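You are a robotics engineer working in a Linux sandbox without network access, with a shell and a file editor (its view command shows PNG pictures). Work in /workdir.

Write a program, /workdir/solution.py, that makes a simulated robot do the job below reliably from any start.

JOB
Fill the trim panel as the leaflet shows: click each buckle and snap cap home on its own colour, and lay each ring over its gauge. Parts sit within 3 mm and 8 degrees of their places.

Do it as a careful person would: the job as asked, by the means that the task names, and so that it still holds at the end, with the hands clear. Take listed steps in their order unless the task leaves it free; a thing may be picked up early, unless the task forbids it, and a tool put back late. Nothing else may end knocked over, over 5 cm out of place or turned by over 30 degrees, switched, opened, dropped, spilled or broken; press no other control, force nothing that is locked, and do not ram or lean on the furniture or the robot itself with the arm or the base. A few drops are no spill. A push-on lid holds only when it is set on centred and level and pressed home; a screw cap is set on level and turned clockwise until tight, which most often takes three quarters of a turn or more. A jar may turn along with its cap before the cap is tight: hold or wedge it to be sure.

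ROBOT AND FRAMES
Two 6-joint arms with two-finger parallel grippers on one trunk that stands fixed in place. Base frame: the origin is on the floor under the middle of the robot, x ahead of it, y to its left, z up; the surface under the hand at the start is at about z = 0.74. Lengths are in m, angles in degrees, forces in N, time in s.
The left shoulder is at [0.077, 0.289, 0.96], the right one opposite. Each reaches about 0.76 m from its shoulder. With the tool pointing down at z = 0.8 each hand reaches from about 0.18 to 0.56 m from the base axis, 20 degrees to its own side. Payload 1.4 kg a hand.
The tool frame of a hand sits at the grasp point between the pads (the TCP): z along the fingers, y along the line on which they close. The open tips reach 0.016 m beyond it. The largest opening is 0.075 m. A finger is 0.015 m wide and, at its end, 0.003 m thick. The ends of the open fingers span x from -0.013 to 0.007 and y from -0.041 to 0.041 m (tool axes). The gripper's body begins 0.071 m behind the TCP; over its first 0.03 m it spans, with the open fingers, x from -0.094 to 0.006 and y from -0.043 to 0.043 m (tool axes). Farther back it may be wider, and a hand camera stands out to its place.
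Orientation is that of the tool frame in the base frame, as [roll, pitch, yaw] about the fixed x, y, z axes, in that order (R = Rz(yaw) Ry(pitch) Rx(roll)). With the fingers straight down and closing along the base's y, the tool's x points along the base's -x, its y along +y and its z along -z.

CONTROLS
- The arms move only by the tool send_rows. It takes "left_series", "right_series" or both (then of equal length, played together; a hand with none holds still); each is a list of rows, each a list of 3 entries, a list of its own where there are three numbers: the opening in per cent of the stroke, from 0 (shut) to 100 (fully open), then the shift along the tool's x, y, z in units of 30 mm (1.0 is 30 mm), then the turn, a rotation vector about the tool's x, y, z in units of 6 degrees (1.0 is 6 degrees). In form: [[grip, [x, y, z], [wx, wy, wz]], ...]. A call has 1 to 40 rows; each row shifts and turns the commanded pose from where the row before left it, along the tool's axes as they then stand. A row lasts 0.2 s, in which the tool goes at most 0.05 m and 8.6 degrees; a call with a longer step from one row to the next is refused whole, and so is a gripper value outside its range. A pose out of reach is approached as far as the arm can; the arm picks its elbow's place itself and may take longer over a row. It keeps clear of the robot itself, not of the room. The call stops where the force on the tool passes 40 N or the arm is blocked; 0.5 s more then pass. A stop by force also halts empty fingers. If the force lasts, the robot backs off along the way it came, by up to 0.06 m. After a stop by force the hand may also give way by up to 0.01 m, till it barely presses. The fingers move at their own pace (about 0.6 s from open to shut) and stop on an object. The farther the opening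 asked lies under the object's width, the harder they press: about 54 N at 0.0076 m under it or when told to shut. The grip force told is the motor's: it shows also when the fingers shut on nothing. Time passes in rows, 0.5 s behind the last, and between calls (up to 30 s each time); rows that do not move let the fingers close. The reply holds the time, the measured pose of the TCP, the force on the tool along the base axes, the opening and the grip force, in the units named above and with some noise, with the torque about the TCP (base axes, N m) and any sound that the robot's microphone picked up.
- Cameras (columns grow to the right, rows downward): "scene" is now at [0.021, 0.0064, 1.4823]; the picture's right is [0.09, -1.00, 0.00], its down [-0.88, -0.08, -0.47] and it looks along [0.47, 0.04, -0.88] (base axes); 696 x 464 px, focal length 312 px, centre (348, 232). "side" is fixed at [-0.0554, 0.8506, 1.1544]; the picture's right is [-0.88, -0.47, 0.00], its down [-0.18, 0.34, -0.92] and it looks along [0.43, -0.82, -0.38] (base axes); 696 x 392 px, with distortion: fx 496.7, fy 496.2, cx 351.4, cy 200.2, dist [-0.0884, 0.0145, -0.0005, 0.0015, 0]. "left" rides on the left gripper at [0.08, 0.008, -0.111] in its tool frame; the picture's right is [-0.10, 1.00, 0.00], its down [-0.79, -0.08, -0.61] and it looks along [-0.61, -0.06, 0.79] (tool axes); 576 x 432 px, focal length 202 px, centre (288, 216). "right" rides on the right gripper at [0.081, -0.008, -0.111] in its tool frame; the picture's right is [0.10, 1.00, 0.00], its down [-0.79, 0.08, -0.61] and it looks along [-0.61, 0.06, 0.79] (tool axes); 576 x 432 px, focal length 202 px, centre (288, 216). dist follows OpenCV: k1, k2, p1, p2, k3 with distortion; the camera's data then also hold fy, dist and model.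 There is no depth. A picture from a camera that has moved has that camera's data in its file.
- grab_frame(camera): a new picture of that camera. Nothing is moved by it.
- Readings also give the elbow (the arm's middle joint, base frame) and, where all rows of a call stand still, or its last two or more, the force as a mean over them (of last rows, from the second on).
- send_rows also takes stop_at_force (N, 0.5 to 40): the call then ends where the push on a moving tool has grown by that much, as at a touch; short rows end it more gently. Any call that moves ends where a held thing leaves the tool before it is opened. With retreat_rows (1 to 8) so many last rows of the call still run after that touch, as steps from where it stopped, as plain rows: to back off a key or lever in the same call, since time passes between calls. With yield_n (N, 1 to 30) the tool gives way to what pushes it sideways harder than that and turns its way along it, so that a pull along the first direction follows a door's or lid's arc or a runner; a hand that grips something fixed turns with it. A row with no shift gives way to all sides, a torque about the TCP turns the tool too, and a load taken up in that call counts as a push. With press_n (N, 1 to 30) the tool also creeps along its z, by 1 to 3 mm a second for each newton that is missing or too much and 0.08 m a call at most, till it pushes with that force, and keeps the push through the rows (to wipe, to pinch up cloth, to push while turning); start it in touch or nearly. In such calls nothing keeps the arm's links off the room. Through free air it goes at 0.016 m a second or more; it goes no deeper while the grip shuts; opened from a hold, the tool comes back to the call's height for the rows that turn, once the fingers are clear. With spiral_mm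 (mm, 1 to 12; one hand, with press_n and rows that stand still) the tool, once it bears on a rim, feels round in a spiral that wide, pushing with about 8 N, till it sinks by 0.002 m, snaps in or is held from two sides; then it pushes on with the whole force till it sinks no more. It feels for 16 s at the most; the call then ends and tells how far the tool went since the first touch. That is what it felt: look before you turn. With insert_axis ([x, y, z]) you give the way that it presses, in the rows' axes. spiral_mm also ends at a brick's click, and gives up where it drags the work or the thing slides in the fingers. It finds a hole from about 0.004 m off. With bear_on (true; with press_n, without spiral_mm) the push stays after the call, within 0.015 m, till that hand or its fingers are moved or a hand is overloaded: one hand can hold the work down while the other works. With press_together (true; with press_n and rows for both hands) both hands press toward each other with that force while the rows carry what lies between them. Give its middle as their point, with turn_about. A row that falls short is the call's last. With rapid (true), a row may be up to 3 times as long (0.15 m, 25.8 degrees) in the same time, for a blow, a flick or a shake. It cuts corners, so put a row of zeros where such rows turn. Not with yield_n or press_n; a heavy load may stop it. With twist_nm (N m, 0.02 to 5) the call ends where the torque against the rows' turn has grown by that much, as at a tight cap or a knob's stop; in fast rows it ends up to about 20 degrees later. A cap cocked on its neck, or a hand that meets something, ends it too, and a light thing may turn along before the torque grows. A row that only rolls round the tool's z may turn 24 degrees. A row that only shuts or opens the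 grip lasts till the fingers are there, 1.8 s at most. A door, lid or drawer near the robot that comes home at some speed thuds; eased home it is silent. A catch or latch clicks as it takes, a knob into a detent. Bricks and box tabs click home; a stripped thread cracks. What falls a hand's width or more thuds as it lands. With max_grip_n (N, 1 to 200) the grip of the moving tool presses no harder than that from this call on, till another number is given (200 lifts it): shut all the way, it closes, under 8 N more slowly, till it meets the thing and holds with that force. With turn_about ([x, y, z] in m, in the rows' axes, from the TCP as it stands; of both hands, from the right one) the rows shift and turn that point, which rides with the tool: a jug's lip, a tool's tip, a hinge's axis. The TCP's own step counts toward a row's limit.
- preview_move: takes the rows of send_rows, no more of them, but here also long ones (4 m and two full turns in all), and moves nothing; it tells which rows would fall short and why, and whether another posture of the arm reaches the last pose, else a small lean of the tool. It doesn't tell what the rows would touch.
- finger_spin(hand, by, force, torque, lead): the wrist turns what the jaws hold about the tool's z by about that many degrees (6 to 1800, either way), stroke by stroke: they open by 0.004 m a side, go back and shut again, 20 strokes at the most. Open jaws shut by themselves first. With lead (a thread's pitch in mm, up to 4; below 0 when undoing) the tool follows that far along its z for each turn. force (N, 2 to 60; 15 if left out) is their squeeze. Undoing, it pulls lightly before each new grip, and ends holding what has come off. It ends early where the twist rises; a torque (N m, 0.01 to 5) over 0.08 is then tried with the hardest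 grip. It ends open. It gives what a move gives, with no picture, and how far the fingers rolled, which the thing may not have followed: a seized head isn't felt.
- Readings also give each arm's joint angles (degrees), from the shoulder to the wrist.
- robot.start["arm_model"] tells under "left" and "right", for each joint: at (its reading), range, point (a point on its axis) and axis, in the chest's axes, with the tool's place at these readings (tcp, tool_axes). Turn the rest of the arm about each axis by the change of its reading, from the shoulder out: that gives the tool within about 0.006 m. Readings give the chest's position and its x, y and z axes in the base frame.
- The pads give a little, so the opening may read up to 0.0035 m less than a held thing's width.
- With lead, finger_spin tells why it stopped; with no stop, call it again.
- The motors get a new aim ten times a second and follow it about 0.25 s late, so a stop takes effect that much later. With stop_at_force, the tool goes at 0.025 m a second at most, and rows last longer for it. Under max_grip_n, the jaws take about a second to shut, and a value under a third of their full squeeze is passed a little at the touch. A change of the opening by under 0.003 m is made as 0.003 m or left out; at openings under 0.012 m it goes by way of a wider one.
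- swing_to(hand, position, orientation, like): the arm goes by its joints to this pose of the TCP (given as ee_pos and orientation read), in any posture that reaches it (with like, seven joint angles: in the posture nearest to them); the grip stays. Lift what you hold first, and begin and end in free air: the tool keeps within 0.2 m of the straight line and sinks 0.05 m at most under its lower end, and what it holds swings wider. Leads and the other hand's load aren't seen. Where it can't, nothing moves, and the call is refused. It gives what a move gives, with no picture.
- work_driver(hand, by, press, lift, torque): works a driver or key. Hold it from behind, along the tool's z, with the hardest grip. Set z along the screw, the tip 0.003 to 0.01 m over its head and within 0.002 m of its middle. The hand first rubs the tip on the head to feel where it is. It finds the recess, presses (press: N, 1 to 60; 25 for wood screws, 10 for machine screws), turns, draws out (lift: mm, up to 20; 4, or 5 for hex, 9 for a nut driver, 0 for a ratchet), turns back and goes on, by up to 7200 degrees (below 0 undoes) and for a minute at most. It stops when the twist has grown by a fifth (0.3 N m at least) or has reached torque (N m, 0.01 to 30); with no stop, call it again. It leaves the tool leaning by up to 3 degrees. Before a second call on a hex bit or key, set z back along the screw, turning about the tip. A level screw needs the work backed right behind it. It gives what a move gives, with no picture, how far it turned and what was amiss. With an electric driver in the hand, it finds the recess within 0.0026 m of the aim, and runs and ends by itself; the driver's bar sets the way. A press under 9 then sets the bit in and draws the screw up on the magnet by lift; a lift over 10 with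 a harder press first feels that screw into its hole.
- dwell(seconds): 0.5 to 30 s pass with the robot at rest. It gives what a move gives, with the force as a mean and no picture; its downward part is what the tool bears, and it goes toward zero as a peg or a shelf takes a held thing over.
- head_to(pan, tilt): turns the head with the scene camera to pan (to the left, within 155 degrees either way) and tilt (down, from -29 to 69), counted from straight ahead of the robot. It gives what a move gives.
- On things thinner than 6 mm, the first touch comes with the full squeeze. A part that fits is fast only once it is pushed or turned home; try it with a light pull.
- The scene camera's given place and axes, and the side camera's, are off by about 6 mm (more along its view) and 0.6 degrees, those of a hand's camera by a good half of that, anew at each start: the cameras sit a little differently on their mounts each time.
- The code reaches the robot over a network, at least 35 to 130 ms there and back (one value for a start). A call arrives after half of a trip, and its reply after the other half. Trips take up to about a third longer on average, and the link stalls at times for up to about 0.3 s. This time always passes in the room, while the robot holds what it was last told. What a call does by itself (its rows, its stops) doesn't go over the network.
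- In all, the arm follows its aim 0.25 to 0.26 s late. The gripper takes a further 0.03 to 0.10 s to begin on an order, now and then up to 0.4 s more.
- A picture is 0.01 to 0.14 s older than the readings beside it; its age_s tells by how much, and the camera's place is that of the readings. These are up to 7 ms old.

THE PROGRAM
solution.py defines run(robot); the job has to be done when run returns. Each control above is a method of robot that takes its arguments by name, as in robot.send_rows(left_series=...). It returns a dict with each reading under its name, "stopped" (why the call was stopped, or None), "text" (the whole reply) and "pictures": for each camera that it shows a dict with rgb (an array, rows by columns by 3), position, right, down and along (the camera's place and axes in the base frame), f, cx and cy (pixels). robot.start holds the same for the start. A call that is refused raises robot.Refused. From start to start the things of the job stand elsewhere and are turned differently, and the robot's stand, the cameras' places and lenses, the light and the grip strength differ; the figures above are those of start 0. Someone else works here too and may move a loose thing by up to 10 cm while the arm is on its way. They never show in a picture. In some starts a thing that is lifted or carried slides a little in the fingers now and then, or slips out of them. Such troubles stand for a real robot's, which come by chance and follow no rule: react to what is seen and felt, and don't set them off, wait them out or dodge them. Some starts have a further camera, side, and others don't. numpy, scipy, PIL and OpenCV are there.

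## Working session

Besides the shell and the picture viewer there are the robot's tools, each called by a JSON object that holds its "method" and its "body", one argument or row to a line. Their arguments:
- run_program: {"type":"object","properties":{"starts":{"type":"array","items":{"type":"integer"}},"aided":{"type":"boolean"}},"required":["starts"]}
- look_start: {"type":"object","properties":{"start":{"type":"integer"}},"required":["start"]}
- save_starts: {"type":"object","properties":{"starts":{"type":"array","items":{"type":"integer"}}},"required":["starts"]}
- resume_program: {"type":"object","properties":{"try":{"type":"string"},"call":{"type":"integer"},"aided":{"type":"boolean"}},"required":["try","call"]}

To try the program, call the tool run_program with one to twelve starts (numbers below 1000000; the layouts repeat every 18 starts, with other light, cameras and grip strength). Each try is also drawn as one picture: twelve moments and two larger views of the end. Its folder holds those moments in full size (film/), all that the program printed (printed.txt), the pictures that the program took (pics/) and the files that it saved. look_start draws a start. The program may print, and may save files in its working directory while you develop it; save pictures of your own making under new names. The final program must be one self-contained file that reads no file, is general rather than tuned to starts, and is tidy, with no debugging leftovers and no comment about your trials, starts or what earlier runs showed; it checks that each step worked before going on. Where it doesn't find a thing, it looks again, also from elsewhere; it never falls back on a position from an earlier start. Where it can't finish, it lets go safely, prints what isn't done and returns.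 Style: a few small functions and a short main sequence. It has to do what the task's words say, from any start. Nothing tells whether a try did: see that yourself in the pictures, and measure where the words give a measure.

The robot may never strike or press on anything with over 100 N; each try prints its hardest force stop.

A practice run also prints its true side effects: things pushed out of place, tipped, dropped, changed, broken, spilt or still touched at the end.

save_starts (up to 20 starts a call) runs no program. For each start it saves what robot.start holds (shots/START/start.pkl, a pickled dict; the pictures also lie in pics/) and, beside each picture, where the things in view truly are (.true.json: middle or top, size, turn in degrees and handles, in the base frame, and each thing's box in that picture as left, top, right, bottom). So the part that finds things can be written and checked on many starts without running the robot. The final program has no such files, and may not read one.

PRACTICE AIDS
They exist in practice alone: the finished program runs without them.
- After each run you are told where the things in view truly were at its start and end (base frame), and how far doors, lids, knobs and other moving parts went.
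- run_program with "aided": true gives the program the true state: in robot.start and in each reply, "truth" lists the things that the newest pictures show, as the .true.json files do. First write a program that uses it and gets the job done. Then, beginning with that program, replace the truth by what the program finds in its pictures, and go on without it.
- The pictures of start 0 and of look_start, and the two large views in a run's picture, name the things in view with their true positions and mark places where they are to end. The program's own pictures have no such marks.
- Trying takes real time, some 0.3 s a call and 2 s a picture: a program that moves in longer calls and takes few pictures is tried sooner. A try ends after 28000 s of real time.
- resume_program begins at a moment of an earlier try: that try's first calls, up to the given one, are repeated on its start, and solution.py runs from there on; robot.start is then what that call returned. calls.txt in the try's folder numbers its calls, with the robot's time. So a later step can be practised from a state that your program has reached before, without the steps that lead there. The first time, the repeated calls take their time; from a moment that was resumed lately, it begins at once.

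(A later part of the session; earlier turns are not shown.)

```bash
cd /workdir; cat src/f_skills.py
```

```text
# ---------------------------------------------------------------- skills

def loosely(part, mm, degrees, dz=0.5, tilt=0.3):
    """The doubt about a part that lies on a known level."""
    return doubt(mm, mm, dz, tilt, tilt, degrees if part.period > 15 else 0.01)


def locate(cell, part):
    """Find the part with the head camera, then from nearby with a hand's. Tells whether it was found."""
    found = cell.candidates(cell.scene, part, TABLE, 2)
    if not found or len(part.mirages) > 3:
        part.mirages.clear()
        return False
    part.pose = found[0][1]
    hand, (x, y) = min(cell.hands, key=lambda hand: hand.distance(part.pose)), part.pose[:2, 3]
    back = spin(z=hand.bearing(part.pose))[:2, 0] * max(min(50, x - hand.origin()[0, 3] - 240), hand.distance(part.pose) - 600)
    hand.opening = 75
    hand.travel(hand.joints(hand.poised(shift(*(x, y) - back, 50), 12)), 55)
    view, seen = cell.look(hand, part), []
    for score, T in cell.candidates(view, part, (x - 150, x + 150, y - 150, y + 150), 1.5)[:4]:
        pose, _, share = align(view, part.model, inv(view.pose) @ T, loosely(part, 4, 6, 2))
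        if score + share / part.clarity > 1.2:
            seen.append((score + share, level(view.pose @ pose, T[2, 3])))
    hand.expect(loosely(part, 3, 3))
    pose = hand.sight(view, part.model, max(seen, key=lambda s: s[0])[1], 0.4) if seen else None
    if pose is None:
        part.mirages.append((x, y, 15))
    else:
        part.pose = pose
    return pose is not None


def reach(cell, hand, part, tool):
    """Bring the tool over its place on the part, by sight, first from high up. Tells whether the part is still there."""
    hand.expect(loosely(part, 3, 4, 3, 5) if part.ajar else loosely(part, 3, 3))
    expected, top, enough = part.pose, part.pose[2, 3] + part.height, (0.4 if part.ajar else 0.55) * part.clarity
    part.ajar = False
    for count in range(4):
        if count < 2 and not hand.travel(hand.joints(part.pose @ tool), top + (45, 10)[count]):
            return False
        pose = hand.sight(cell.look(hand, part), part.model, expected, enough)
        if pose is None:
            return False
        part.pose = pose
        if count and hand.steer(inv(tool), pose, 1.0, top + 2):
            break
    return True


def pick(cell, hand, part, grasp):
    """Take the part. Tells whether it is in the hand."""
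    touch = part.tip < 0 and part.pose[2, 3] < RAIL_Z - 1
    tool, hand.opening = shift(z=-part.tip * touch) @ grasp.tool, grasp.width + 15
    if not reach(cell, hand, part, tool):
        return False
    hand.settle(inv(tool), part.pose, 1.0, 3 * touch)
    hand.grip(0)
    astray = untwist(inv(tool) @ inv(part.pose) @ hand.pose())
    hand.held = hand.taken = twist(astray * (-1, 0, -1, 0, -1, 0)) @ inv(tool)
    hand.slips = [np.zeros(6)]
    if abs(hand.width - grasp.width + 1.5) > 3.5:
        let_go(hand)
    return hand.held is not None


def let_go(hand):
    hand.relax()
    hand.grip(max(hand.width + 14, 35))
    hand.held = None
    hand.lift(CARRY_Z)


def drag(cell, hand, part):
    """Draw a part that lies too far for a grasp nearer, the fingertips hooked over it: on its side the hand reaches farther."""
    bearing = hand.bearing(part.pose)
    tips = shift(*part.pose[:3, 3] + apply(spin(z=bearing), (part.hook, 0, part.height - 1)))
    hand.opening = 0
    if reach(cell, hand, part, inv(part.pose) @ hand.poised(tips, 42, roll=90 * hand.outward)):
        ways = np.concatenate([arc(length, bearing + 145, bearing + 215) for length in range(15, 80, 5)])
        lines = part.pose[:2, 3] + ways[:, None] * np.linspace(0, 1, 13)[:, None]
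        room = cell.room(part, lines)
        tight = np.maximum(0, np.minimum(room[:, :1], part.radius + 8) - room).max(1)
        far = np.maximum(norm(lines[:, -1] - hand.origin()[:2, 3], axis=1), 650)
        hand.lower(part.pose[2, 3] + 2)
        hand.slide(shift(*ways[np.argmin(far + 3 * tight + 0.1 * norm(ways, axis=1))]) @ hand.pose(), (0, 0, -3))
    hand.lift(CARRY_Z)


def put_down(cell, hand, part, rest=None):
    """Set the part on the table: at this rest, or else at the easiest one."""
    if rest is None:
        rests, cramped = cell.rests(part)
        rests = rests[:, None] @ part.alike
        cost = hand.strain(rests @ inv(hand.held)) + cramped[:, None] + norm(rests - hand.pose(), axis=(2, 3)) / 100
        rest = rests[np.unravel_index(cost.argmin(), cost.shape)]
    for _ in range(2):
        if hand.holding() and hand.travel(hand.joints(rest @ inv(hand.taken)), TABLE_Z + 16):
            hand.steer(hand.held, rest, 2.5, TABLE_Z + 8)
            hand.lower(TABLE_Z - 5)
            break
    let_go(hand)


def inspect_hold(cell, hand, part):
    """See how the part sits in the fingers now. One odd view is outvoted by the two before it."""
    view, slack = cell.look(hand, part), doubt(2, 0.7, 1, 1, part.lean / 3.5, 3 if part.period > 15 else 0.01)
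    pose, _, share = align(view, part.held_model, inv(hand.mount()) @ hand.taken, slack)
    if share > 0.5 * part.clarity:
        hand.slips.append(untwist(inv(hand.taken) @ hand.mount() @ pose))
    hand.held = hand.taken @ twist(np.median(hand.slips[-3:], axis=0))


def off_goal(hand, goal):
    return untwist(inv(goal) @ hand.pose() @ hand.held)


def line_up(cell, hand, part, entry, tolerance):
    """Carry the part over its entry and line it up, by sight, first from high up. Tells whether it is there, and level."""
    for count in range(6):
        tool = entry @ inv(hand.taken @ level(inv(hand.taken) @ hand.held, 0))
        z = hand.height(hand.joints(tool)) + 10
        if count < 2 and (hand.strain(tool) > 2 * TOO_HARD or not hand.travel(hand.joints(tool), z + (35, 0)[count])):
            return False
        inspect_hold(cell, hand, part)
        if not hand.holding() or (count and norm(off_goal(hand, entry)[3:5]) > part.lean):
            return False
        if count and hand.steer(hand.held, entry, tolerance, z - 4):
            break
    return True


def in_socket(hand, goal):
    return all(abs(off_goal(hand, goal)[:3] + (10, 0, 0)) < (15, 6, 6))


def click_buckle(cell, hand, part, goal):
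    """Slide the tongue in, swaying and with its prongs raised, and push it home. Tells whether it stays in its socket."""
    if not in_socket(hand, goal):
        if not line_up(cell, hand, part, goal @ part.entry, 0.6):
            return False
        hand.settle(hand.held, goal @ part.entry, 0.6)
    for push in (1.2, 2.0):
        if off_goal(hand, goal)[0] < -7:
            hand.slide(goal @ shift(x=-6) @ spin(y=-1.1) @ inv(hand.held), (push, 0, -0.5), 2.2)
    if all(abs(off_goal(hand, goal)[:3] + (3, 0, 0)) < (6, 3.5, 3)):
        hand.press((1, 0, -0.08), (17, 22, 25, 30, 35))
    for pull in (0.5, 2, 5):
        if not hand.clicked and in_socket(hand, goal):
            hand.slide(goal @ shift(x=-33) @ inv(hand.held), (-pull, 0, 0), pull / 2)
    return hand.clicked or in_socket(hand, goal)


def snap_cap(cell, hand, part, goal):
    """Set the cap on its stud and push it home."""
    if not line_up(cell, hand, part, goal @ part.entry, 0.4):
        return False
    hand.lower(goal[2, 3] + part.tip - 2)
    if off_goal(hand, goal)[2] > 3.3:
        hand.rub(2, 2)
    return off_goal(hand, goal)[2] < 3.3 and hand.press((0, 0, -1), (11, 16, 22, 28)) or hand.clicked


def lay_ring(cell, hand, part, goal):
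    """Lower the ring over its gauge till the fingertips are on the panel."""
    if not line_up(cell, hand, part, goal @ part.entry, 0.4):
        return False
    hand.lower(-3)
    if hand.height() > 1.5:
        hand.rub(1.5, 2)
    return hand.height() < 2.5 and norm(off_goal(hand, goal)[:2]) < 3.5


def ring_pose(view, part):
    """How a ring lies at its gauge: at its goal if it is flat round it, else caught on its top. None if it doesn't show."""
    gauge, fits = inv(view.pose) @ part.goal, []
    for seat in [np.eye(4), *part.perches]:
        slack = loosely(part, 1.2, 4, 0.4, 1.5) if seat[2, 3] else loosely(part, 1, 2.8, 0.4, 0.5)
        score, (pose, _, share) = refine(view, part.model, gauge @ seat, gauge @ seat, inv(slack))
        fits.append((score + 0.35 * sharpness(view, part.model, pose), share, view.pose @ pose if seat[2, 3] else part.goal))
    red, green, _ = sample(view.image, view.pixels(apply(gauge, part.gauge_top))[None])[0].T
    _, share, pose = max(fits[int(np.mean(red > 1.22 * green + 3) < 0.96):], key=lambda fit: fit[0])
    return pose if share > 0.45 else None


def nudge(cell, hand, part):
    """With the shut fingertips inside a ring that is caught on top of its gauge, push its raised side off."""
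    off = (part.pose - part.goal)[:2, 3]
    tips = part.goal @ shift(*off / 2, GAUGE_Z)
    way = -off / 2 - off / norm(off) * ((part.outline @ spin(z=heading(part.pose))[:2, :2].T @ -off).max() / norm(off) - 1)
    tool, hand.opening = hand.poised(tips, 15, way=way), 0
    if hand.travel(hand.joints(tool), 20):
        cell.look(hand, part)
        hand.steer(inv(tool) @ tips, tips, 1.0, 15)
        hand.lower(GAUGE_Z + 0.5)
        hand.slide(shift(*way) @ tool, (0, 0, 0))
    hand.lift(CARRY_Z)
    hand.grip(75)


def seat_ring(cell, hand, part):
    """Look whether the ring lies flat round its gauge, and nudge it till it does."""
    for count in range(6):
        hand.lift(65)
        pose = ring_pose(cell.look(hand, part), part)
        part.done, part.ajar = pose is part.goal, pose is not None
        if part.done or not part.ajar:
            return
        part.pose = level(pose, 0)
        if count < 5:
            nudge(cell, hand, part)


# ---------------------------------------------------------------- the job

FITTING = {Tongue: click_buckle, Cap: snap_cap, Ring: lay_ring}


def fit(cell, hand, part, goal):
    """Put the held part in its place and let go of it there."""
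    hand.clicked = False
    for _ in range(4):
        if hand.holding() and FITTING[type(part)](cell, hand, part, goal):
            part.pose = level(hand.pose() @ hand.held, 0)
            let_go(hand)
            part.done, part.ajar = hand.clicked, not hand.clicked
            if isinstance(part, Ring):
                seat_ring(cell, hand, part)
            return


def advance(cell, part):
    """Bring the part one move nearer to its place, and leave the hand empty."""
    move = plan(cell, part)
    hand = move.hand
    cell.park(but=hand)
    if move.start is None:
        return drag(cell, hand, part)
    part.pose = move.start
    if pick(cell, hand, part, move.grasp) and move.final:
        fit(cell, hand, part, move.end)
    if hand.held is not None:
        put_down(cell, hand, part, None if move.final else move.end)


def work_on(cell, part, tries):
    for number in range(tries):
        if not part.done and cell.survey(number // 2) and (part.ajar or locate(cell, part)):
            advance(cell, part)


def run(robot):
    cell = Cell(robot)
    if cell.survey():
        for hand in cell.hands:
            cell.calibrate(hand)
        for kind in (Tongue, Cap, Ring):
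            for tries in (6, 10):
                for part in cell.parts:
                    if isinstance(part, kind):
                        work_on(cell, part, tries)
    cell.park()
    missing = [part.name for part in cell.parts if not part.done]
    print("Not done: " + ", ".join(missing) if missing else "All parts are in their places.")
```

```bash
cd /workdir; cat src/a_kin.py src/b_models.py
```

```text
from collections import namedtuple

import cv2
import numpy as np
from numpy.linalg import inv, norm, solve
from scipy.linalg import block_diag

# ---------------------------------------------------------------- geometry

def shift(x=0.0, y=0.0, z=0.0):
    T = np.eye(4)
    T[:3, 3] = x, y, z
    return T


def spin(x=0.0, y=0.0, z=0.0):
    """Turn given as a rotation vector."""
    T = np.eye(4)
    T[:3, :3] = cv2.Rodrigues(np.radians([x, y, z], dtype=float))[0]
    return T


def twist(v):
    return shift(*v[:3]) @ spin(*v[3:])


def untwist(T):
    R = T[:3, :3]
    axis = np.array([R[2, 1] - R[1, 2], R[0, 2] - R[2, 0], R[1, 0] - R[0, 1]]) / 2
    angle = np.degrees(np.arctan2(norm(axis), (np.trace(R) - 1) / 2))
    return np.r_[T[:3, 3], axis * angle / max(norm(axis), 1e-12)]


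def apply(T, points):
    return np.asarray(points) @ T[:3, :3].T + T[:3, 3]


def between(A, B, share):
    """The pose at this share of the straight way from A to B."""
    return A @ twist(share * untwist(inv(A) @ B))


def derivative(function, x, step=1e-3):
    """How the pose function(x) twists, in its own axes, with each entry of x."""
    back = inv(function(x))
    return np.array([untwist(back @ function(x + step * e)) / step for e in np.eye(len(x))]).T


def heading(T):
    return np.degrees(np.arctan2(T[1, 0], T[0, 0]))


def level(T, z):
    """The pose laid flat at the height z."""
    return shift(*T[:2, 3], z) @ spin(z=heading(T))


def facing(yaw=0.0, tilt=0.0):
    """Tool axes with the fingers down, turned by yaw and leaning forward by tilt."""
    return spin(z=yaw) @ spin(y=180 - tilt)


# ---------------------------------------------------------------- arms

UPPER_ARM, FOREARM, WRIST, PALM, ASIDE = 264.0, 252.24, 74.0, 166.3, 44.0
ARM_BASE = {"left": (60, 300, 960), "right": (60, -300, 960)}


def forward(q):
    """Pose of the TCP, seen from the arm's base, at the joint angles q."""
    T = spin(z=q[0]) @ shift(x=20) @ spin(y=q[1]) @ shift(z=UPPER_ARM) @ spin(y=q[2]) @ shift(z=FOREARM)
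    return T @ spin(y=q[3]) @ shift(z=WRIST) @ spin(x=q[4]) @ spin(z=q[5]) @ shift(ASIDE, 0, PALM)


def backward(T):
    """Joint angles for one or many poses of the TCP; the elbow's is negative where the pose is too far."""
    X, Y, Z = np.moveaxis(T[..., :3, :], (-2, -1), (0, 1))
    x, y, z = (row[3] - ASIDE * row[0] - PALM * row[2] for row in (X, Y, Z))
    yaw = np.arctan2(y, x)
    ahead, across = X * np.cos(yaw) + Y * np.sin(yaw), Y * np.cos(yaw) - X * np.sin(yaw)
    pitch = np.arctan2(ahead[2], Z[2]) % (2 * np.pi)
    out, up = np.hypot(x, y) - 20 - WRIST * np.sin(pitch), z - WRIST * np.cos(pitch)
    c = (out ** 2 + up ** 2 - UPPER_ARM ** 2 - FOREARM ** 2) / (2 * UPPER_ARM * FOREARM)
    elbow = np.arccos(np.clip(c, -1, 1)) - np.arccosh(np.maximum(c, 1))
    shoulder = np.arctan2(out, up) - np.arctan2(FOREARM * np.sin(elbow), UPPER_ARM + FOREARM * np.cos(elbow))
    side, roll = -np.arcsin(np.clip(across[2], -1, 1)), np.arctan2(across[0], across[1])
    return np.degrees([yaw, shoulder, elbow, pitch - shoulder - elbow, side, roll])


def read_pose(reply, side):
    roll, pitch, yaw = reply[side + "_orientation"]
    place = 1000 * np.array(reply[side + "_ee_pos"]) - ARM_BASE[side]
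    return shift(*place) @ spin(z=yaw) @ spin(y=pitch) @ spin(x=roll)


def rows_along(poses, grip):
    """Rows of send_rows that lead through the poses, none of them too long."""
    rows = []
    for A, B in zip(poses, poses[1:]):
        way = untwist(inv(A) @ B)
        count = int(max(norm(way[:3]) / 48, norm(way[3:]) / 8.3)) + 1
        for i in range(count):
            step = untwist(inv(between(A, B, i / count)) @ between(A, B, (i + 1) / count))
            rows.append([grip, (step[:3] / 30).tolist(), (step[3:] / 6).tolist()])
    return rows

# ---------------------------------------------------------------- what things look like

PAINT = {name: np.array(rgb, np.float32) for name, rgb in dict(
    table=(100, 127, 108), panel=(180, 170, 152), tray=(130, 124, 122), strip=(100, 98, 100), orange=(200, 115, 70),
    blue=(52, 70, 130), red=(160, 48, 48), white=(200, 198, 185), green=(52, 118, 64), black=(55, 53, 52),
    yellow=(190, 160, 50), gold=(185, 155, 75), silver=(195, 192, 185), dark=(0, 0, 0)).items()}
SHADES = dict(table=(0.55, 0.75, 1), panel=(0.8, 1), tray=(0.85, 1.1), orange=(1,), white=(0.9, 1.15), black=(0.5, 1.1),
              **dict.fromkeys(("blue", "red", "green", "yellow"), (0.4, 0.7, 1, 1.3)))
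SHEEN = dict(blue=55, red=65, green=45, yellow=50, black=35)
LOOKS = [(name, PAINT[name] * shade) for name, shades in SHADES.items() for shade in shades]
LOOKS += [(name, PAINT[name] + sheen) for name, sheen in SHEEN.items()]
TABLE_Z, RAIL_Z, GAUGE_Z = -8.0, 6.5, 6.6
SOCKETS = {c: (-81.5, 66.0 * (2.5 - i)) for i, c in enumerate("blue red white green black yellow".split())}
STUDS = {c: (18.4, 66.1 * (2.5 - i)) for i, c in enumerate("yellow green red black blue white".split())}
GAUGES = {s: (77.5, 80.1 * (2 - i)) for i, s in enumerate("round D square triangle oval".split())}


def arc(radius, start=0, end=360, x=0.0, y=0.0):
    angles = np.radians(np.linspace(start, end, 37))
    return np.c_[x + radius * np.cos(angles), y + radius * np.sin(angles)]


def box(x0, x1, y0, y1):
    return np.array([(x0, y0), (x1, y0), (x1, y1), (x0, y1), (x0, y0)], float)


def rounded(corners, radius):
    """Closed anticlockwise line at this distance round the corners."""
    cloud = np.concatenate([arc(radius) + corner for corner in corners]).astype(np.float32)
    hull = cv2.convexHull(cloud)[:, 0].astype(float)
    return np.vstack([hull, hull[:1]])


def trace(line, spacing):
    """Evenly spaced points of a line, and its direction at each."""
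    line = np.asarray(line, float)
    steps = np.diff(line, axis=0)
    run = np.r_[0, np.cumsum(norm(steps, axis=1))]
    count = max(1, round(run[-1] / spacing))
    at = (np.arange(count) + 0.5) * run[-1] / count
    i = np.searchsorted(run, at) - 1
    along = steps[i] / norm(steps[i], axis=1, keepdims=True)
    return line[i] + along * (at - run[i])[:, None], along


def edges(line, spacing, profile, inside, outside):
    """Edge points of a body to the left of a flat line. Of the profile's (outward, height) a picture shows the
    outermost. Gives these places, the edge's direction, its outward normal and the colours on both sides."""
    points, along = (np.pad(a, ((0, 0), (0, 1))) for a in trace(line, spacing))
    outward = np.cross(along, (0, 0, 1))
    profile = np.array(profile, float)[np.arange(8) % len(profile)]
    places = points[:, None] + outward[:, None] * profile[:, :1] + profile[:, 1:] * (0, 0, 1)
    return places, along, outward, np.tile([PAINT[inside], PAINT[outside]], (len(points), 1, 1))


def joined(models):
    return tuple(np.concatenate(arrays) for arrays in zip(*models))


GAUGE_LINES = {
    "round": arc(16.8),
    "D": np.vstack([(-10.9, -15.8), arc(15.8, -90, 90, -4.5), (-10.9, 15.8), (-10.9, -15.8)]),
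    "square": box(-13.5, 13.5, -13.5, 13.5),
    "triangle": np.array([(-11.9, -20.7), (24, 0), (-11.9, 20.7), (-11.9, -20.7)]),
    "oval": rounded([(0, -11.8), (0, 11.8)], 6.9)}


def panel_model():
    parts = [edges(box(-117.1, 117.1, -209.5, 209.5), 14, [(0, 0)], "panel", "table"),
             edges(box(2.4, 34.2, -200, 200), 14, [(0, 0.6), (0, 1.9)], "strip", "panel")]
    for colour, (x, y) in SOCKETS.items():
        for side in ([(x + 2, y - 17.8), (x + 30, y - 17.8)], [(x + 30, y + 17.8), (x + 2, y + 17.8)]):
            parts.append(edges(side, 6, [(0, 0.7), (0, 12)], colour, "panel"))
    for colour, (x, y) in STUDS.items():
        parts.append(edges(arc(13.2, x=x, y=y), 7, [(0, 3)], colour, "strip"))
    for shape, place in GAUGES.items():
        parts.append(edges(GAUGE_LINES[shape] + place, 8, [(0, 0), (0, 5.2), (-1.4, GAUGE_Z)], "orange", "panel"))
    return joined(parts)


def mirrored(*lines):
    return [half for line in lines for half in (np.array(line, float), (np.array(line) * (1, -1))[::-1])]


def tongue_model(colour):
    """A buckle's tongue: the prongs point along x from the front of its body."""
    body, bar = [(0, 1), (0, 11.25)], [(0, 3.2), (0, 8.8)]
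    rear, window = [(-25.6, 11), (-25.6, -11)], [[(-8.5, 10), (-8.5, -10)], *mirrored([(-9.5, -13.4), (-20.5, -13.4)])]
    sides = mirrored([(-25.6, -14), (-25.6, -17)], [(-24, -17.8), (-1, -17.8)], [(0, -17), (0, -14.5)], [(0, -8.5), (0, -4)])
    prongs = mirrored([(5, -13.3), (10, -13.3)], [(14.5, -15.5), (22, -13.2)], [(22, -9.9), (8, -9.9)], [(8, -2.2), (19, -2.2)])
    return joined([*(edges(line, 2.5, body, colour, "table") for line in sides),
                   *(edges(line, 2.5, bar, colour, "table") for line in [rear, [(21.9, -1), (21.9, 1)], *prongs]),
                   *(edges(line, 3, bar[1:], colour, "dark") for line in (rear, [(-21.9, -10), (-21.9, 10)])),
                   *(edges(line, 3.5, body[1:], colour, "dark") for line in window)])


def cap_model(colour, ground):
    return edges(arc(9.75), 2.2, [(0, 0.4), (0, 8.7), (-1.2, 9.9)], colour, ground)


RING_PAINTS = dict(round="silver", D="gold", square="black", triangle="silver", oval="gold")
RING_LINES = {
    "round": arc(20.95),
    "D": rounded([(-9.95, -15.3), (-9.95, 15.3), *(arc(15.3, -90, 90) * (1.12, 1) - (6.9, 0))], 5.35),
    "square": rounded(box(-10.4, 10.4, -10.4, 10.4), 7.0),
    "triangle": rounded([(-9.55, -16.5), (19.1, 0), (-9.55, 16.5)], 6.4),
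    "oval": rounded([(0, -12), (0, 12)], 10.9)}


def ring_model(shape):
    """Of a shiny wire only the crown shows, as its lower part mirrors what it lies on."""
    paint, line = RING_PAINTS[shape], RING_LINES[shape]
    crown = [(1.15, 3.85), (1.35, 3.95), (1.55, 4.2), (1.63, 4.65), (1.5, 5.15), (1.2, 5.65), (0.7, 6), (0.1, 6.15)]
    profile = arc(2.7, -80, 80, y=2.9)[1::5] if paint == "black" else crown
    return joined([edges(side, 3.2, profile, paint, "tray") for side in (line, line[::-1])])


PANEL = panel_model()
TIP = (5, 0, 16.3)
FINGER = np.array([(5.69, 21.27, -45.01), (5.55, 7.44, -11.67), (5.39, 2.82, 14.96),
                   (4.86, 0.4, 16.48), (-7.53, -0.18, 13.75), (-44.65, 1.66, -29.18)])


def finger_lines(width):
    return [(FINGER + (0, width / 2, 0)) * (1, side, 1) for side in (-1, 1)]


def finger_model(width):
    parts = []
    for side, line in zip((-1, 1), finger_lines(width)):
        for piece, outward in ((line[:3], side), (line[3:], -side)):
            points, along = trace(piece, 4)
            parts.append((points[:, None], along, np.tile((0.0, outward, 0), (len(points), 1)),
                          np.tile([PAINT["dark"], PAINT["tray"]], (len(points), 1, 1))))
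    return joined(parts)


def depth_in_panel(x, y):
    """How far inside the outline of the panel and its two tabs a point lies."""
    return np.maximum(np.minimum(117 - abs(x), 210 - abs(y)), np.minimum(12 - abs(x), 233 - abs(y)))


Grasp = namedtuple("Grasp", "tool width awkward")


class Part:
    """A loose part. Its frame lies at its underside; pose is where it was last seen, goal where it belongs.
    It is alike after a turn by period, may rest at the levels and is gripped with the fingertips at the height tip.
    grips are the turns of the fingers, each with their shift forward and how awkward that is. It is lined up at entry
    from its goal, and may lean by so many degrees there. clarity is how much of its outline shows against the table;
    ajar tells that it was left at its place but not home."""
    levels, holes, wire, hook, tip, lean = (TABLE_Z, 0.0), [], 0, 5, 4, 7

    def __init__(self, name, paint, model, goal):
        self.name, self.paint, self.model, self.held_model, self.goal = name, paint, model, model, goal
        self.pose, self.done, self.ajar, self.mirages = None, False, False, []
        self.clarity = dict(green=0.75, black=0.85).get(paint, 1.0)
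        self.radius = norm(self.outline, axis=1).max() + self.wire / 2
        self.hull = np.vstack([np.insert(self.outline * 1.1, 2, z, axis=1) for z in (0, self.height)])
        self.alike = np.array([spin(z=turn) for turn in range(0, 360, self.period)])
        self.grasps = [self.grasp(*grip, tilt) for grip in self.grips for tilt in range(-8, 51, 2)]

    def grasp(self, turn, forward, awkward, tilt):
        across, T = self.outline @ spin(z=turn)[:2, 1], facing(0, tilt) @ shift(z=-10.5)
        middle = shift(forward, (across.max() + across.min()) / 2, self.tip - apply(T, TIP)[2])
        return Grasp(spin(z=turn) @ middle @ T, np.ptp(across) + self.wire, awkward + ((tilt - 6) / 26) ** 2)


class Tongue(Part):
    period, height, grips, holes = 360, 12, [(0, -13, 0), (180, 13, 1)], [box(-13.5, -10, -12.5, 12.5)]
    entry = shift(-31, 0, 0.5) @ spin(y=-2.2)
    outline = np.vstack(mirrored([(-28, -17.8), (0, -17.8), (0, -13.5), (12.5, -15), (24, -12.5), (24, -9.5), (0, -9.5),
                                  (0, -2.5), (21, -2.5)]))

    def __init__(self, colour):
        super().__init__(colour + " buckle", colour, tongue_model(colour), shift(*SOCKETS[colour], 0))


class Cap(Part):
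    period, height, hook, entry, grips, outline = 15, 10, 14, shift(z=4), [(0, 0, 0), (0, -2, 3)], arc(9.75)

    def __init__(self, colour):
        super().__init__(colour + " cap", colour, cap_model(colour, "table"), shift(*STUDS[colour], 3))
        self.held_model = cap_model("dark", "panel")


class Ring(Part):
    """perches are the ways in which it can be caught with one side on top of its gauge."""
    levels, tip, height, wire, entry, lean = (RAIL_Z, TABLE_Z, 0.0), -1.5, 5, 5, shift(z=2.5), 14

    def __init__(self, shape):
        self.outline, self.period = RING_LINES[shape], dict(round=15, square=90, triangle=120, oval=180, D=360)[shape]
        self.grips = dict(round=[(0, 0, 0)], square=[(0, 0, 0), (0, -8, 2)], oval=[(0, 0, 0), (90, 0, 0)],
                          triangle=[(0, -9.5, 2), (30, 0, 0), (-30, 0, 0)],
                          D=[(0, -5, 0), (0, -8, 2), (12, -4, 1), (-12, -4, 1), (24, -2, 2), (-24, -2, 2), (180, 5, 0)])[shape]
        super().__init__(shape + " ring", RING_PAINTS[shape], ring_model(shape), shift(*GAUGES[shape], 0))
        turns = [spin(z=turn) for turn in range(0, 360, 45)]
        self.perches = [T @ shift(off, 0, 3.1) @ spin(y=np.degrees(6.2 / np.ptp(self.outline @ T[:2, 0]))) @ inv(T)
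                        for T in turns for off in (3, 6, 10, 14)]
        rim = GAUGE_LINES[shape].astype(np.float32)
        self.gauge_top = [(x, y, GAUGE_Z) for x in range(-24, 25) for y in range(-24, 25)
                          if 2.5 < cv2.pointPolygonTest(rim, (x, y), True) < 7]
```

```bash
cd /workdir; cat src/c_vision.py src/e_cell.py
```

```text
# ---------------------------------------------------------------- seeing

def sample(image, uv, quality=cv2.INTER_CUBIC):
    return cv2.remap(image, uv.astype(np.float32), None, quality, borderMode=cv2.BORDER_REPLICATE)


def camera_pose(picture):
    u, _, v = np.linalg.svd(np.array([picture["right"], picture["down"], picture["along"]]).T)
    T = shift(*1000 * np.array(picture["position"]))
    T[:3, :3] = u @ v
    return T


class View:
    """A picture, balanced on the table's green, with its camera's pose and the pixels that don't count."""

    def __init__(self, picture, pose):
        image = picture["rgb"].astype(np.float32)
        r, g, b = np.moveaxis(image, -1, 0)
        table = (g > 1.1 * r) & (g > 1.04 * b) & (g > 70) & (b > 0.9 * r)
        self.gain = PAINT["table"] / (np.median(image[table], axis=0) if table.mean() > 0.01 else 1.3 * PAINT["table"])
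        self.image = image * self.gain
        self.f, self.centre, self.pose = picture["f"], np.array([picture["cx"], picture["cy"]]) - 0.5, pose
        self.hidden = np.pad(np.zeros(np.subtract(g.shape, 8), np.uint8), 4, constant_values=1)

    def pixels(self, points):
        return self.f * points[..., :2] / np.maximum(points[..., 2:], 5) + self.centre

    def hide(self, points, margin=2):
        """Leave out what lies behind these points of the camera's frame."""
        hull = cv2.convexHull(np.round(self.pixels(points.reshape(-1, 3))).astype(np.int32))
        cv2.fillConvexPoly(self.hidden, hull, 1)
        cv2.polylines(self.hidden, [hull], True, 1, 2 * margin)

    def shows(self, uv):
        return sample(self.hidden, uv, cv2.INTER_NEAREST) == 0


def silhouette(view, model, T):
    """For a model at T before the camera: its edge points, their pixels, and the outward normals in the picture."""
    places, along, outward, _ = model
    seen = apply(T, places)
    across = np.cross(seen[:, 0], along @ T[:3, :3].T)
    across *= np.where((across * (outward @ T[:3, :3].T)).sum(1) > 0, 1, -1)[:, None]
    points = places[np.arange(len(seen)), np.einsum("nkj,nj->nk", seen, across).argmax(1)]
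    return points, view.pixels(apply(T, points)), across[:, :2] / norm(across[:, :2], axis=1, keepdims=True)


def contrast(view, model):
    """For each edge, the mix of colours that rises from its outside to its inside. Shade on the table is left out."""
    inside, outside = np.minimum(model[3], 255 * view.gain).transpose(1, 0, 2)
    green = PAINT["table"] / norm(PAINT["table"])
    on_table = (model[3][:, 1] == PAINT["table"]).all(1, keepdims=True)
    step = inside - outside - on_table * np.outer((inside - outside) @ green, green)
    size = norm(step, axis=1, keepdims=True) + 1
    return step / size * np.clip(35 / size, 1, 2.5)


def rise(change, colour_step):
    """How strongly a change of colour speaks for an edge; a change of another kind than expected counts less."""
    return np.maximum((change * colour_step).sum(-1), 0.3 * norm(change, axis=-1))


def find_edges(view, uv, normal, colour_step, span):
    """How far along its normal each edge shows, within span pixels, and how much to trust it."""
    reach = np.arange(-span - 0.5, span + 0.51, 0.25)
    line = uv[:, None] + normal[:, None] * reach[:, None]
    colours = sum(sample(view.image, line + k * normal[:, None, ::-1] * (-1, 1)) for k in (-1, 0, 1)) / 3
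    slope = rise(cv2.GaussianBlur(colours[:, :-4] - colours[:, 4:], (7, 1), 1.3), colour_step[:, None])
    before, peak, after, reach = slope[:, :-2], slope[:, 1:-1], slope[:, 2:], reach[3:-3]
    worth = np.where((peak >= before) & (peak >= after), peak, 0) * np.exp(-0.5 * (reach / span) ** 2)
    best = np.arange(len(uv)), worth.argmax(1)
    offset = reach[best[1]] + 0.125 * (before - after)[best] / np.minimum((before + after - 2 * peak)[best], -1e-3)
    visible = view.shows(line[:, [0, len(reach) // 2, -1]]).all(1)
    return offset, np.clip((worth[best] - 3) / 12, 0, 1) * visible, visible


def sharpness(view, model, T):
    """How clearly the edges of a model at T before the camera show, from -0.5 to 1."""
    _, uv, normal = silhouette(view, model, T)
    inside, outside = sample(view.image, np.array([uv - normal, uv + normal]))
    return np.clip(((inside - outside) * contrast(view, model)).sum(1) / 30, -0.5, 1).mean()


def hunt(view, model, T, cov):
    """Rough poses: of many drawn round T, a few different ones whose edges show best."""
    soft, draw = cv2.GaussianBlur(view.image, (0, 0), 1.5), np.random.default_rng(0)
    points, _, normal = silhouette(view, model, T)
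    step, root, best = contrast(view, model), np.linalg.cholesky(cov + 1e-6 * np.eye(6)), np.zeros((1, 6))
    for spread, count in ((1.3, 1500), (0.35, 800), (0.12, 400)):
        drawn = np.vstack([best, best[draw.integers(len(best), size=count)] + spread * draw.normal(size=(count, 6))])
        moves = (drawn @ root.T)[:, None]
        uv = view.pixels(apply(T, points + moves[..., :3] + np.cross(np.radians(moves[..., 3:]), points)))
        change = sample(soft, uv - 1.5 * normal, cv2.INTER_LINEAR) - sample(soft, uv + 1.5 * normal, cv2.INTER_LINEAR)
        score = ((np.minimum(rise(change, step), 15) + np.clip((change * step).sum(-1), -5, 5)) * view.shows(uv)).sum(1)
        score, chosen = score - 2 * (drawn ** 2).sum(1), []
        for _ in range(4):
            chosen.append(score.argmax())
            score[abs(uv - uv[chosen[-1]]).mean((1, 2)) < 2] = -1e6
        best = drawn[chosen]
    return [T @ twist(root @ d) for d in best]


def refine(view, model, pose, T, prior):
    """Draw the pose onto the nearest edges, holding it near T with the weight prior."""
    for span in (4, 4, 3, 2.5, 2, 2):
        points, uv, normal = silhouette(view, model, pose)
        offset, trust, visible = find_edges(view, uv, normal, contrast(view, model), span)
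        seen = apply(pose, points)
        depth = np.maximum(seen[:, 2:], 5)
        slope = view.f / depth * np.c_[normal, -(normal * seen[:, :2] / depth).sum(1)] @ pose[:3, :3]
        J, astray, move = np.c_[slope, np.radians(np.cross(points, slope))], untwist(inv(T) @ pose), np.zeros(6)
        for _ in range(4):
            weight = trust / (1 + ((offset - J @ move) / (span / 4)) ** 2) / 0.6 ** 2
            told = J.T @ (J * weight[:, None])
            move = solve(told + prior, J.T @ (weight * offset) - prior @ astray)
        pose = pose @ twist(move)
    agree = (abs(offset - J @ move) < 0.8) & (trust > 0.1)
    share = agree.sum() / max(visible.sum(), 0.25 * len(uv))
    return share - 0.004 * astray @ prior @ astray, (pose, told, share)


def align(view, model, T, cov):
    """Lay a model, expected at T before the camera, on the picture's edges. cov is the doubt about T in its own axes.
    Gives the pose, what the picture tells about it (as inverse covariance) and the share of edges that agree."""
    prior = inv(cov + 1e-6 * np.eye(6))
    fits = [refine(view, model, T, T, prior)]
    if fits[0][0] < 0.85:
        fits += [refine(view, model, pose, T, prior) for pose in hunt(view, model, T, cov)]
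    return max(fits, key=lambda fit: fit[0])[1]


class Map:
    """A view laid flat on a level plane, with the rows along x and the columns along y."""

    def __init__(self, view, region, z, step):
        self.step, white = step, 255 * view.gain
        self.x, self.y = np.meshgrid(np.arange(*region[:2], step), np.arange(*region[2:], step), indexing="ij")
        uv = view.pixels(apply(inv(view.pose), np.dstack([self.x, self.y, np.full(self.x.shape, z)])))
        self.shown, self.image = view.shows(uv), sample(view.image, uv)
        tones, near = tone(self.image), dict.fromkeys(SHADES, 0)
        for name, colour in LOOKS:
            near[name] += 1 / (((tones - tone(np.minimum(colour, white))[:, None, None]) ** 2).sum(0) + 0.003) ** 2
        total = sum(near.values())
        self.like = {name: (n / total * self.shown).astype(np.float32) for name, n in near.items()}

    def ridges(self, paint):
        """How much thin wires of this paint stand out, from -1 to 1."""
        level = self.image @ np.float32(dict(gold=(0.5, 0.5, -1), silver=(0.3, 0, 0.7), black=(-0.6, -0.3, -0.6))[paint])
        return np.tanh((level - cv2.GaussianBlur(level, (0, 0), 7 / self.step)) / 45) * self.shown

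    def stencil(self, lines, yaw, solid=True):
        """How much of each pixel these shapes cover, and weights for a window round them."""
        size = int((max(norm(line, axis=1).max() for line in lines) + 12) / self.step)
        shape = np.zeros((8 * size + 4, 8 * size + 4), np.uint8)
        corners = [np.round(4 * (line @ spin(z=yaw)[:2, :2].T / self.step + size) + 1.5)[:, ::-1].astype(np.int32)
                   for line in lines]
        cv2.fillPoly(shape, corners, 1) if solid else cv2.polylines(shape, corners, True, 1, int(18 / self.step))
        window = cv2.distanceTransform(1 - shape, cv2.DIST_L2, 3) * self.step / 4 < 11
        shape, window = (cv2.resize(mask.astype(np.float32), None, fx=0.25, fy=0.25, interpolation=cv2.INTER_AREA)
                         for mask in (shape, window))
        return cv2.GaussianBlur(shape, (0, 0), 1.2 / self.step), window / window.sum()

    def peaks(self, scores, yaws, count):
        """The highest of these scores, well apart, each with its level pose."""
        best, found = np.max(scores, axis=0), []
        for _ in range(count):
            at = np.unravel_index(best.argmax(), best.shape)
            yaw = yaws[np.argmax([score[at] for score in scores])]
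            found.append((best[at], shift(self.x[at], self.y[at]) @ spin(z=yaw)))
            best[np.hypot(self.x - self.x[at], self.y - self.y[at]) < 20] = -1
        return found

    def matches(self, part, avoid, on_panel):
        """The places on the panel, or off it, that look most like the part, apart from the places to avoid."""
        allowed = self.shown & ((depth_in_panel(self.x, self.y) > -3) == on_panel)
        for x, y, reach in avoid:
            allowed &= np.hypot(self.x - x, self.y - y) > reach
        ground = self.like["table"] + self.like["tray"] + self.like["panel"] * on_panel + ~self.shown
        solid, yaws = not isinstance(part, Ring), np.arange(0, part.period - 5, 10.0)
        clue = self.like[part.paint] if solid else self.ridges(part.paint)
        setting = np.minimum(cv2.GaussianBlur(ground, (0, 0), 20 / self.step) + 0.5, 1 - 0.3 * on_panel) * allowed
        return self.peaks([correlation(clue, *self.stencil([part.outline, *part.holes], yaw, solid)) * setting for yaw in yaws],
                          yaws, 2)


def correlation(image, shape, window):
    shape = shape - (shape * window).sum()
    spread = cv2.filter2D(image ** 2, -1, window) - cv2.filter2D(image, -1, window) ** 2
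    return cv2.filter2D(image, -1, shape * window) / np.sqrt((spread + 0.05) * (shape ** 2 * window).sum())


def tone(rgb):
    """Colour as two hues and a brightness that counts less, as shade changes it."""
    r, g, b = np.moveaxis(np.log(np.maximum(rgb, 0) + 20), -1, 0)
    return np.stack([r - g, (r + g) / 2 - b, (r + g + b) / 7])


def doubt(*spreads):
    return np.diag(np.square(spreads, dtype=float))


def carried(cov, T):
    """The doubt about a pose A, as the doubt about A @ T."""
    J = derivative(lambda x: twist(x) @ T, np.zeros(6))
    return J @ cov @ J.T


def find_panel(picture):
    """The panel's pose in the robot's frame from a picture of the head camera, or None."""
    view = View(picture, camera_pose(picture))
    flat = Map(view, (200, 900, -500, 500), 754, 2.5)
    gauges, yaws = [GAUGE_LINES[s] + (0, y) for s, (_, y) in GAUGES.items()], np.arange(-40, 41, 2.0)
    scores = [correlation(flat.like["orange"], *flat.stencil(gauges, yaw)) for yaw in yaws]
    row = flat.peaks(scores, yaws, 1)[0][1]
    rough = inv(view.pose) @ row @ shift(-77.5, 0, 740 - TABLE_Z)
    cov = carried(doubt(6, 6, 10, 0.6, 0.6, 0.6), rough) + doubt(3, 3, 1, 0.1, 0.1, 1)
    pose, _, share = align(view, PANEL, rough, cov)
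    return view.pose @ pose if share > 0.4 else None



# ---------------------------------------------------------------- the work place

TABLE = (-228, 280, -640, 640)
HEAD_POSES = (0, 58), (12, 54), (-12, 62), (-20, 52), (20, 60)


class Cell:
    """The robot, the panel and the parts."""

    def __init__(self, robot):
        self.robot, self.hands = robot, [Hand(robot, "left"), Hand(robot, "right")]
        self.parts = [*map(Tongue, SOCKETS), *map(Cap, STUDS), *map(Ring, GAUGES)]
        self.panel = self.scene = None

    def park(self, but=None):
        for hand in self.hands:
            if hand is not but:
                hand.park()

    def survey(self, number=0):
        """Look at the table with the head camera, the arms out of the way. Tells whether the panel showed."""
        self.park()
        for pan, tilt in np.roll(HEAD_POSES, -number, axis=0).tolist():
            self.robot.head_to(pan=pan, tilt=tilt)
            picture = self.robot.grab_frame(camera="scene")["pictures"]["scene"]
            panel = find_panel(picture)
            if panel is not None:
                self.panel, self.scene = panel, View(picture, inv(panel) @ camera_pose(picture))
                return True
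        return False

    def calibrate(self, hand):
        """Look at the fingers and the panel from several sides, to learn where the hand truly is."""
        hand.base = inv(level(self.panel, 740 - TABLE_Z)) @ hand.base
        for x, y, z, turn, tilt in ((-60, 60, 115, 0, 15), (-100, 0, 60, 20, 8), (25, 130, 55, -20, 38), (-125, 140, 45, 10, 0)):
            hand.go(hand.joints(hand.poised(shift(x, y * hand.outward, z), tilt, turn * hand.outward)))
            view = hand.look()
            hand.learn(view, finger_model(hand.width), lambda state: inv(hand.mount(state)), EXACT, 0.55)
            hand.sight_panel(hand.cover(view), 0.55)
        hand.park()

    def look(self, hand, part):
        """A view from the hand, placed by the panel where that shows. The parts in place are left out of it."""
        view = hand.cover(hand.look())
        for other in self.parts:
            if other.done and other is not part:
                view.hide(apply(inv(view.pose) @ other.goal, other.hull), 1)
        hidden = view.hidden.copy()
        view.hide(apply(inv(view.pose) @ (part.pose if hand.held is None else hand.pose() @ hand.held), part.hull), 4)
        hand.sight_panel(view, 0.3)
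        view.hidden = hidden
        return view

    def candidates(self, view, part, region, step):
        """Poses at which the part may be in this view, with their scores, the likeliest first."""
        avoid = [(*other.goal[:2, 3], other.radius) for other in self.parts if other.done] + part.mirages
        avoid += [(x + dx, y, 20) for x, y in SOCKETS.values() for dx in (14, 36)] + [(x, y, 9) for x, y in STUDS.values()]
        found = [(score, shift(z=z) @ T) for z in part.levels
                 for score, T in Map(view, region, z + 0.6 * part.height, step).matches(part, avoid, z == 0)]
        return sorted((f for f in found if f[0] > 0.15), key=lambda f: -f[0])

    def room(self, part, points):
        """How far these points of the table are from its edge and from all things but this part."""
        flat = Map(self.scene, TABLE, TABLE_Z, 3)
        own = np.hypot(flat.x - part.pose[0, 3], flat.y - part.pose[1, 3]) < part.radius + 12
        free = ((flat.like["table"] > 0.5) | own) & (depth_in_panel(flat.x, flat.y) < 0)
        room = 3 * cv2.distanceTransform(cv2.medianBlur(free.astype(np.uint8), 3), cv2.DIST_L2, 5)
        return sample(room, (points - TABLE[::2])[..., ::-1] / 3, cv2.INTER_LINEAR)

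    def rests(self, part):
        """Poses across the table at which the part could be put down, and how cramped each is."""
        points = np.mgrid[-420:421:20, -197:100:6][::-1].transpose(1, 2, 0)
        spare = self.room(part, points) - part.radius
        cramped = (np.maximum(0, 26 - spare) / 5) ** 2 + 30 * (spare < 10) + abs(points[..., 0] + 160) / 100
        turns = [spin(z=turn) for turn in range(-90, min(91, part.period - 90), 15)]
        poses = [shift(*row[i], TABLE_Z) @ turn for row, i in zip(points, cramped.argmin(1)) for turn in turns]
        return np.array(poses), np.repeat(cramped.min(1), len(turns))


# ---------------------------------------------------------------- planning

Move = namedtuple("Move", "cost hand grasp start end final")
RELAY_COST = 6


def holds(hand, part, places):
    """The strain of holding the part, by place, by turn that leaves it the same, and by grasp."""
    tools, widths, awkward = map(np.array, zip(*part.grasps))
    tools = places[:, None, None] @ part.alike[:, None] @ tools
    corners = np.array([[(x, side * (w / 2 + 12), 10.5, 1) for x in (-10.5, 7) for side in (-1, 1)] for w in widths])
    x, y, z = np.moveaxis(tools[..., :3, :] @ corners.transpose(0, 2, 1), -2, 0)
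    on_edge = np.clip(depth_in_panel(x, y).max(-1) + 4, 0, 12) ** 2 / 2 * (places[:, None, None, 2, 3] < -4)
    return hand.strain(tools) + awkward + on_edge


def plan(cell, part):
    """The easiest next move of the part: to its goal, or to a rest from which it can be brought there better."""
    rests, cramped = cell.rests(part)
    ends, moves = np.array([part.goal, *rests]), []
    put = np.array([holds(hand, part, ends) for hand in cell.hands])
    put[:, 0] = np.maximum(put[:, 0], [holds(hand, part, (part.goal @ part.entry)[None])[0] for hand in cell.hands])
    put[:, 0] += [(max(0, np.degrees(np.arccos(-grasp.tool[2, 2])) - 34) / 4) ** 2 for grasp in part.grasps]
    least = put.min(2)
    onward = np.r_[0, (least[:, 1:] + least[:, :1]).min((0, 2)) + cramped + RELAY_COST]
    for i, hand in enumerate(cell.hands):
        take = holds(hand, part, part.pose[None])[0]
        total = take.min(0) + least[i] + onward[:, None]
        end, k = np.unravel_index(total.argmin(), total.shape)
        too_far = take.min() > TOO_HARD and hand.distance(part.pose) > 600
        start = None if too_far else part.pose @ part.alike[take[:, k].argmin()]
        moves.append(Move(total.min(), hand, part.grasps[k], start, ends[end] @ part.alike[put[i, end, :, k].argmin()], end == 0))
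    return min(moves, key=lambda move: move.cost)
```

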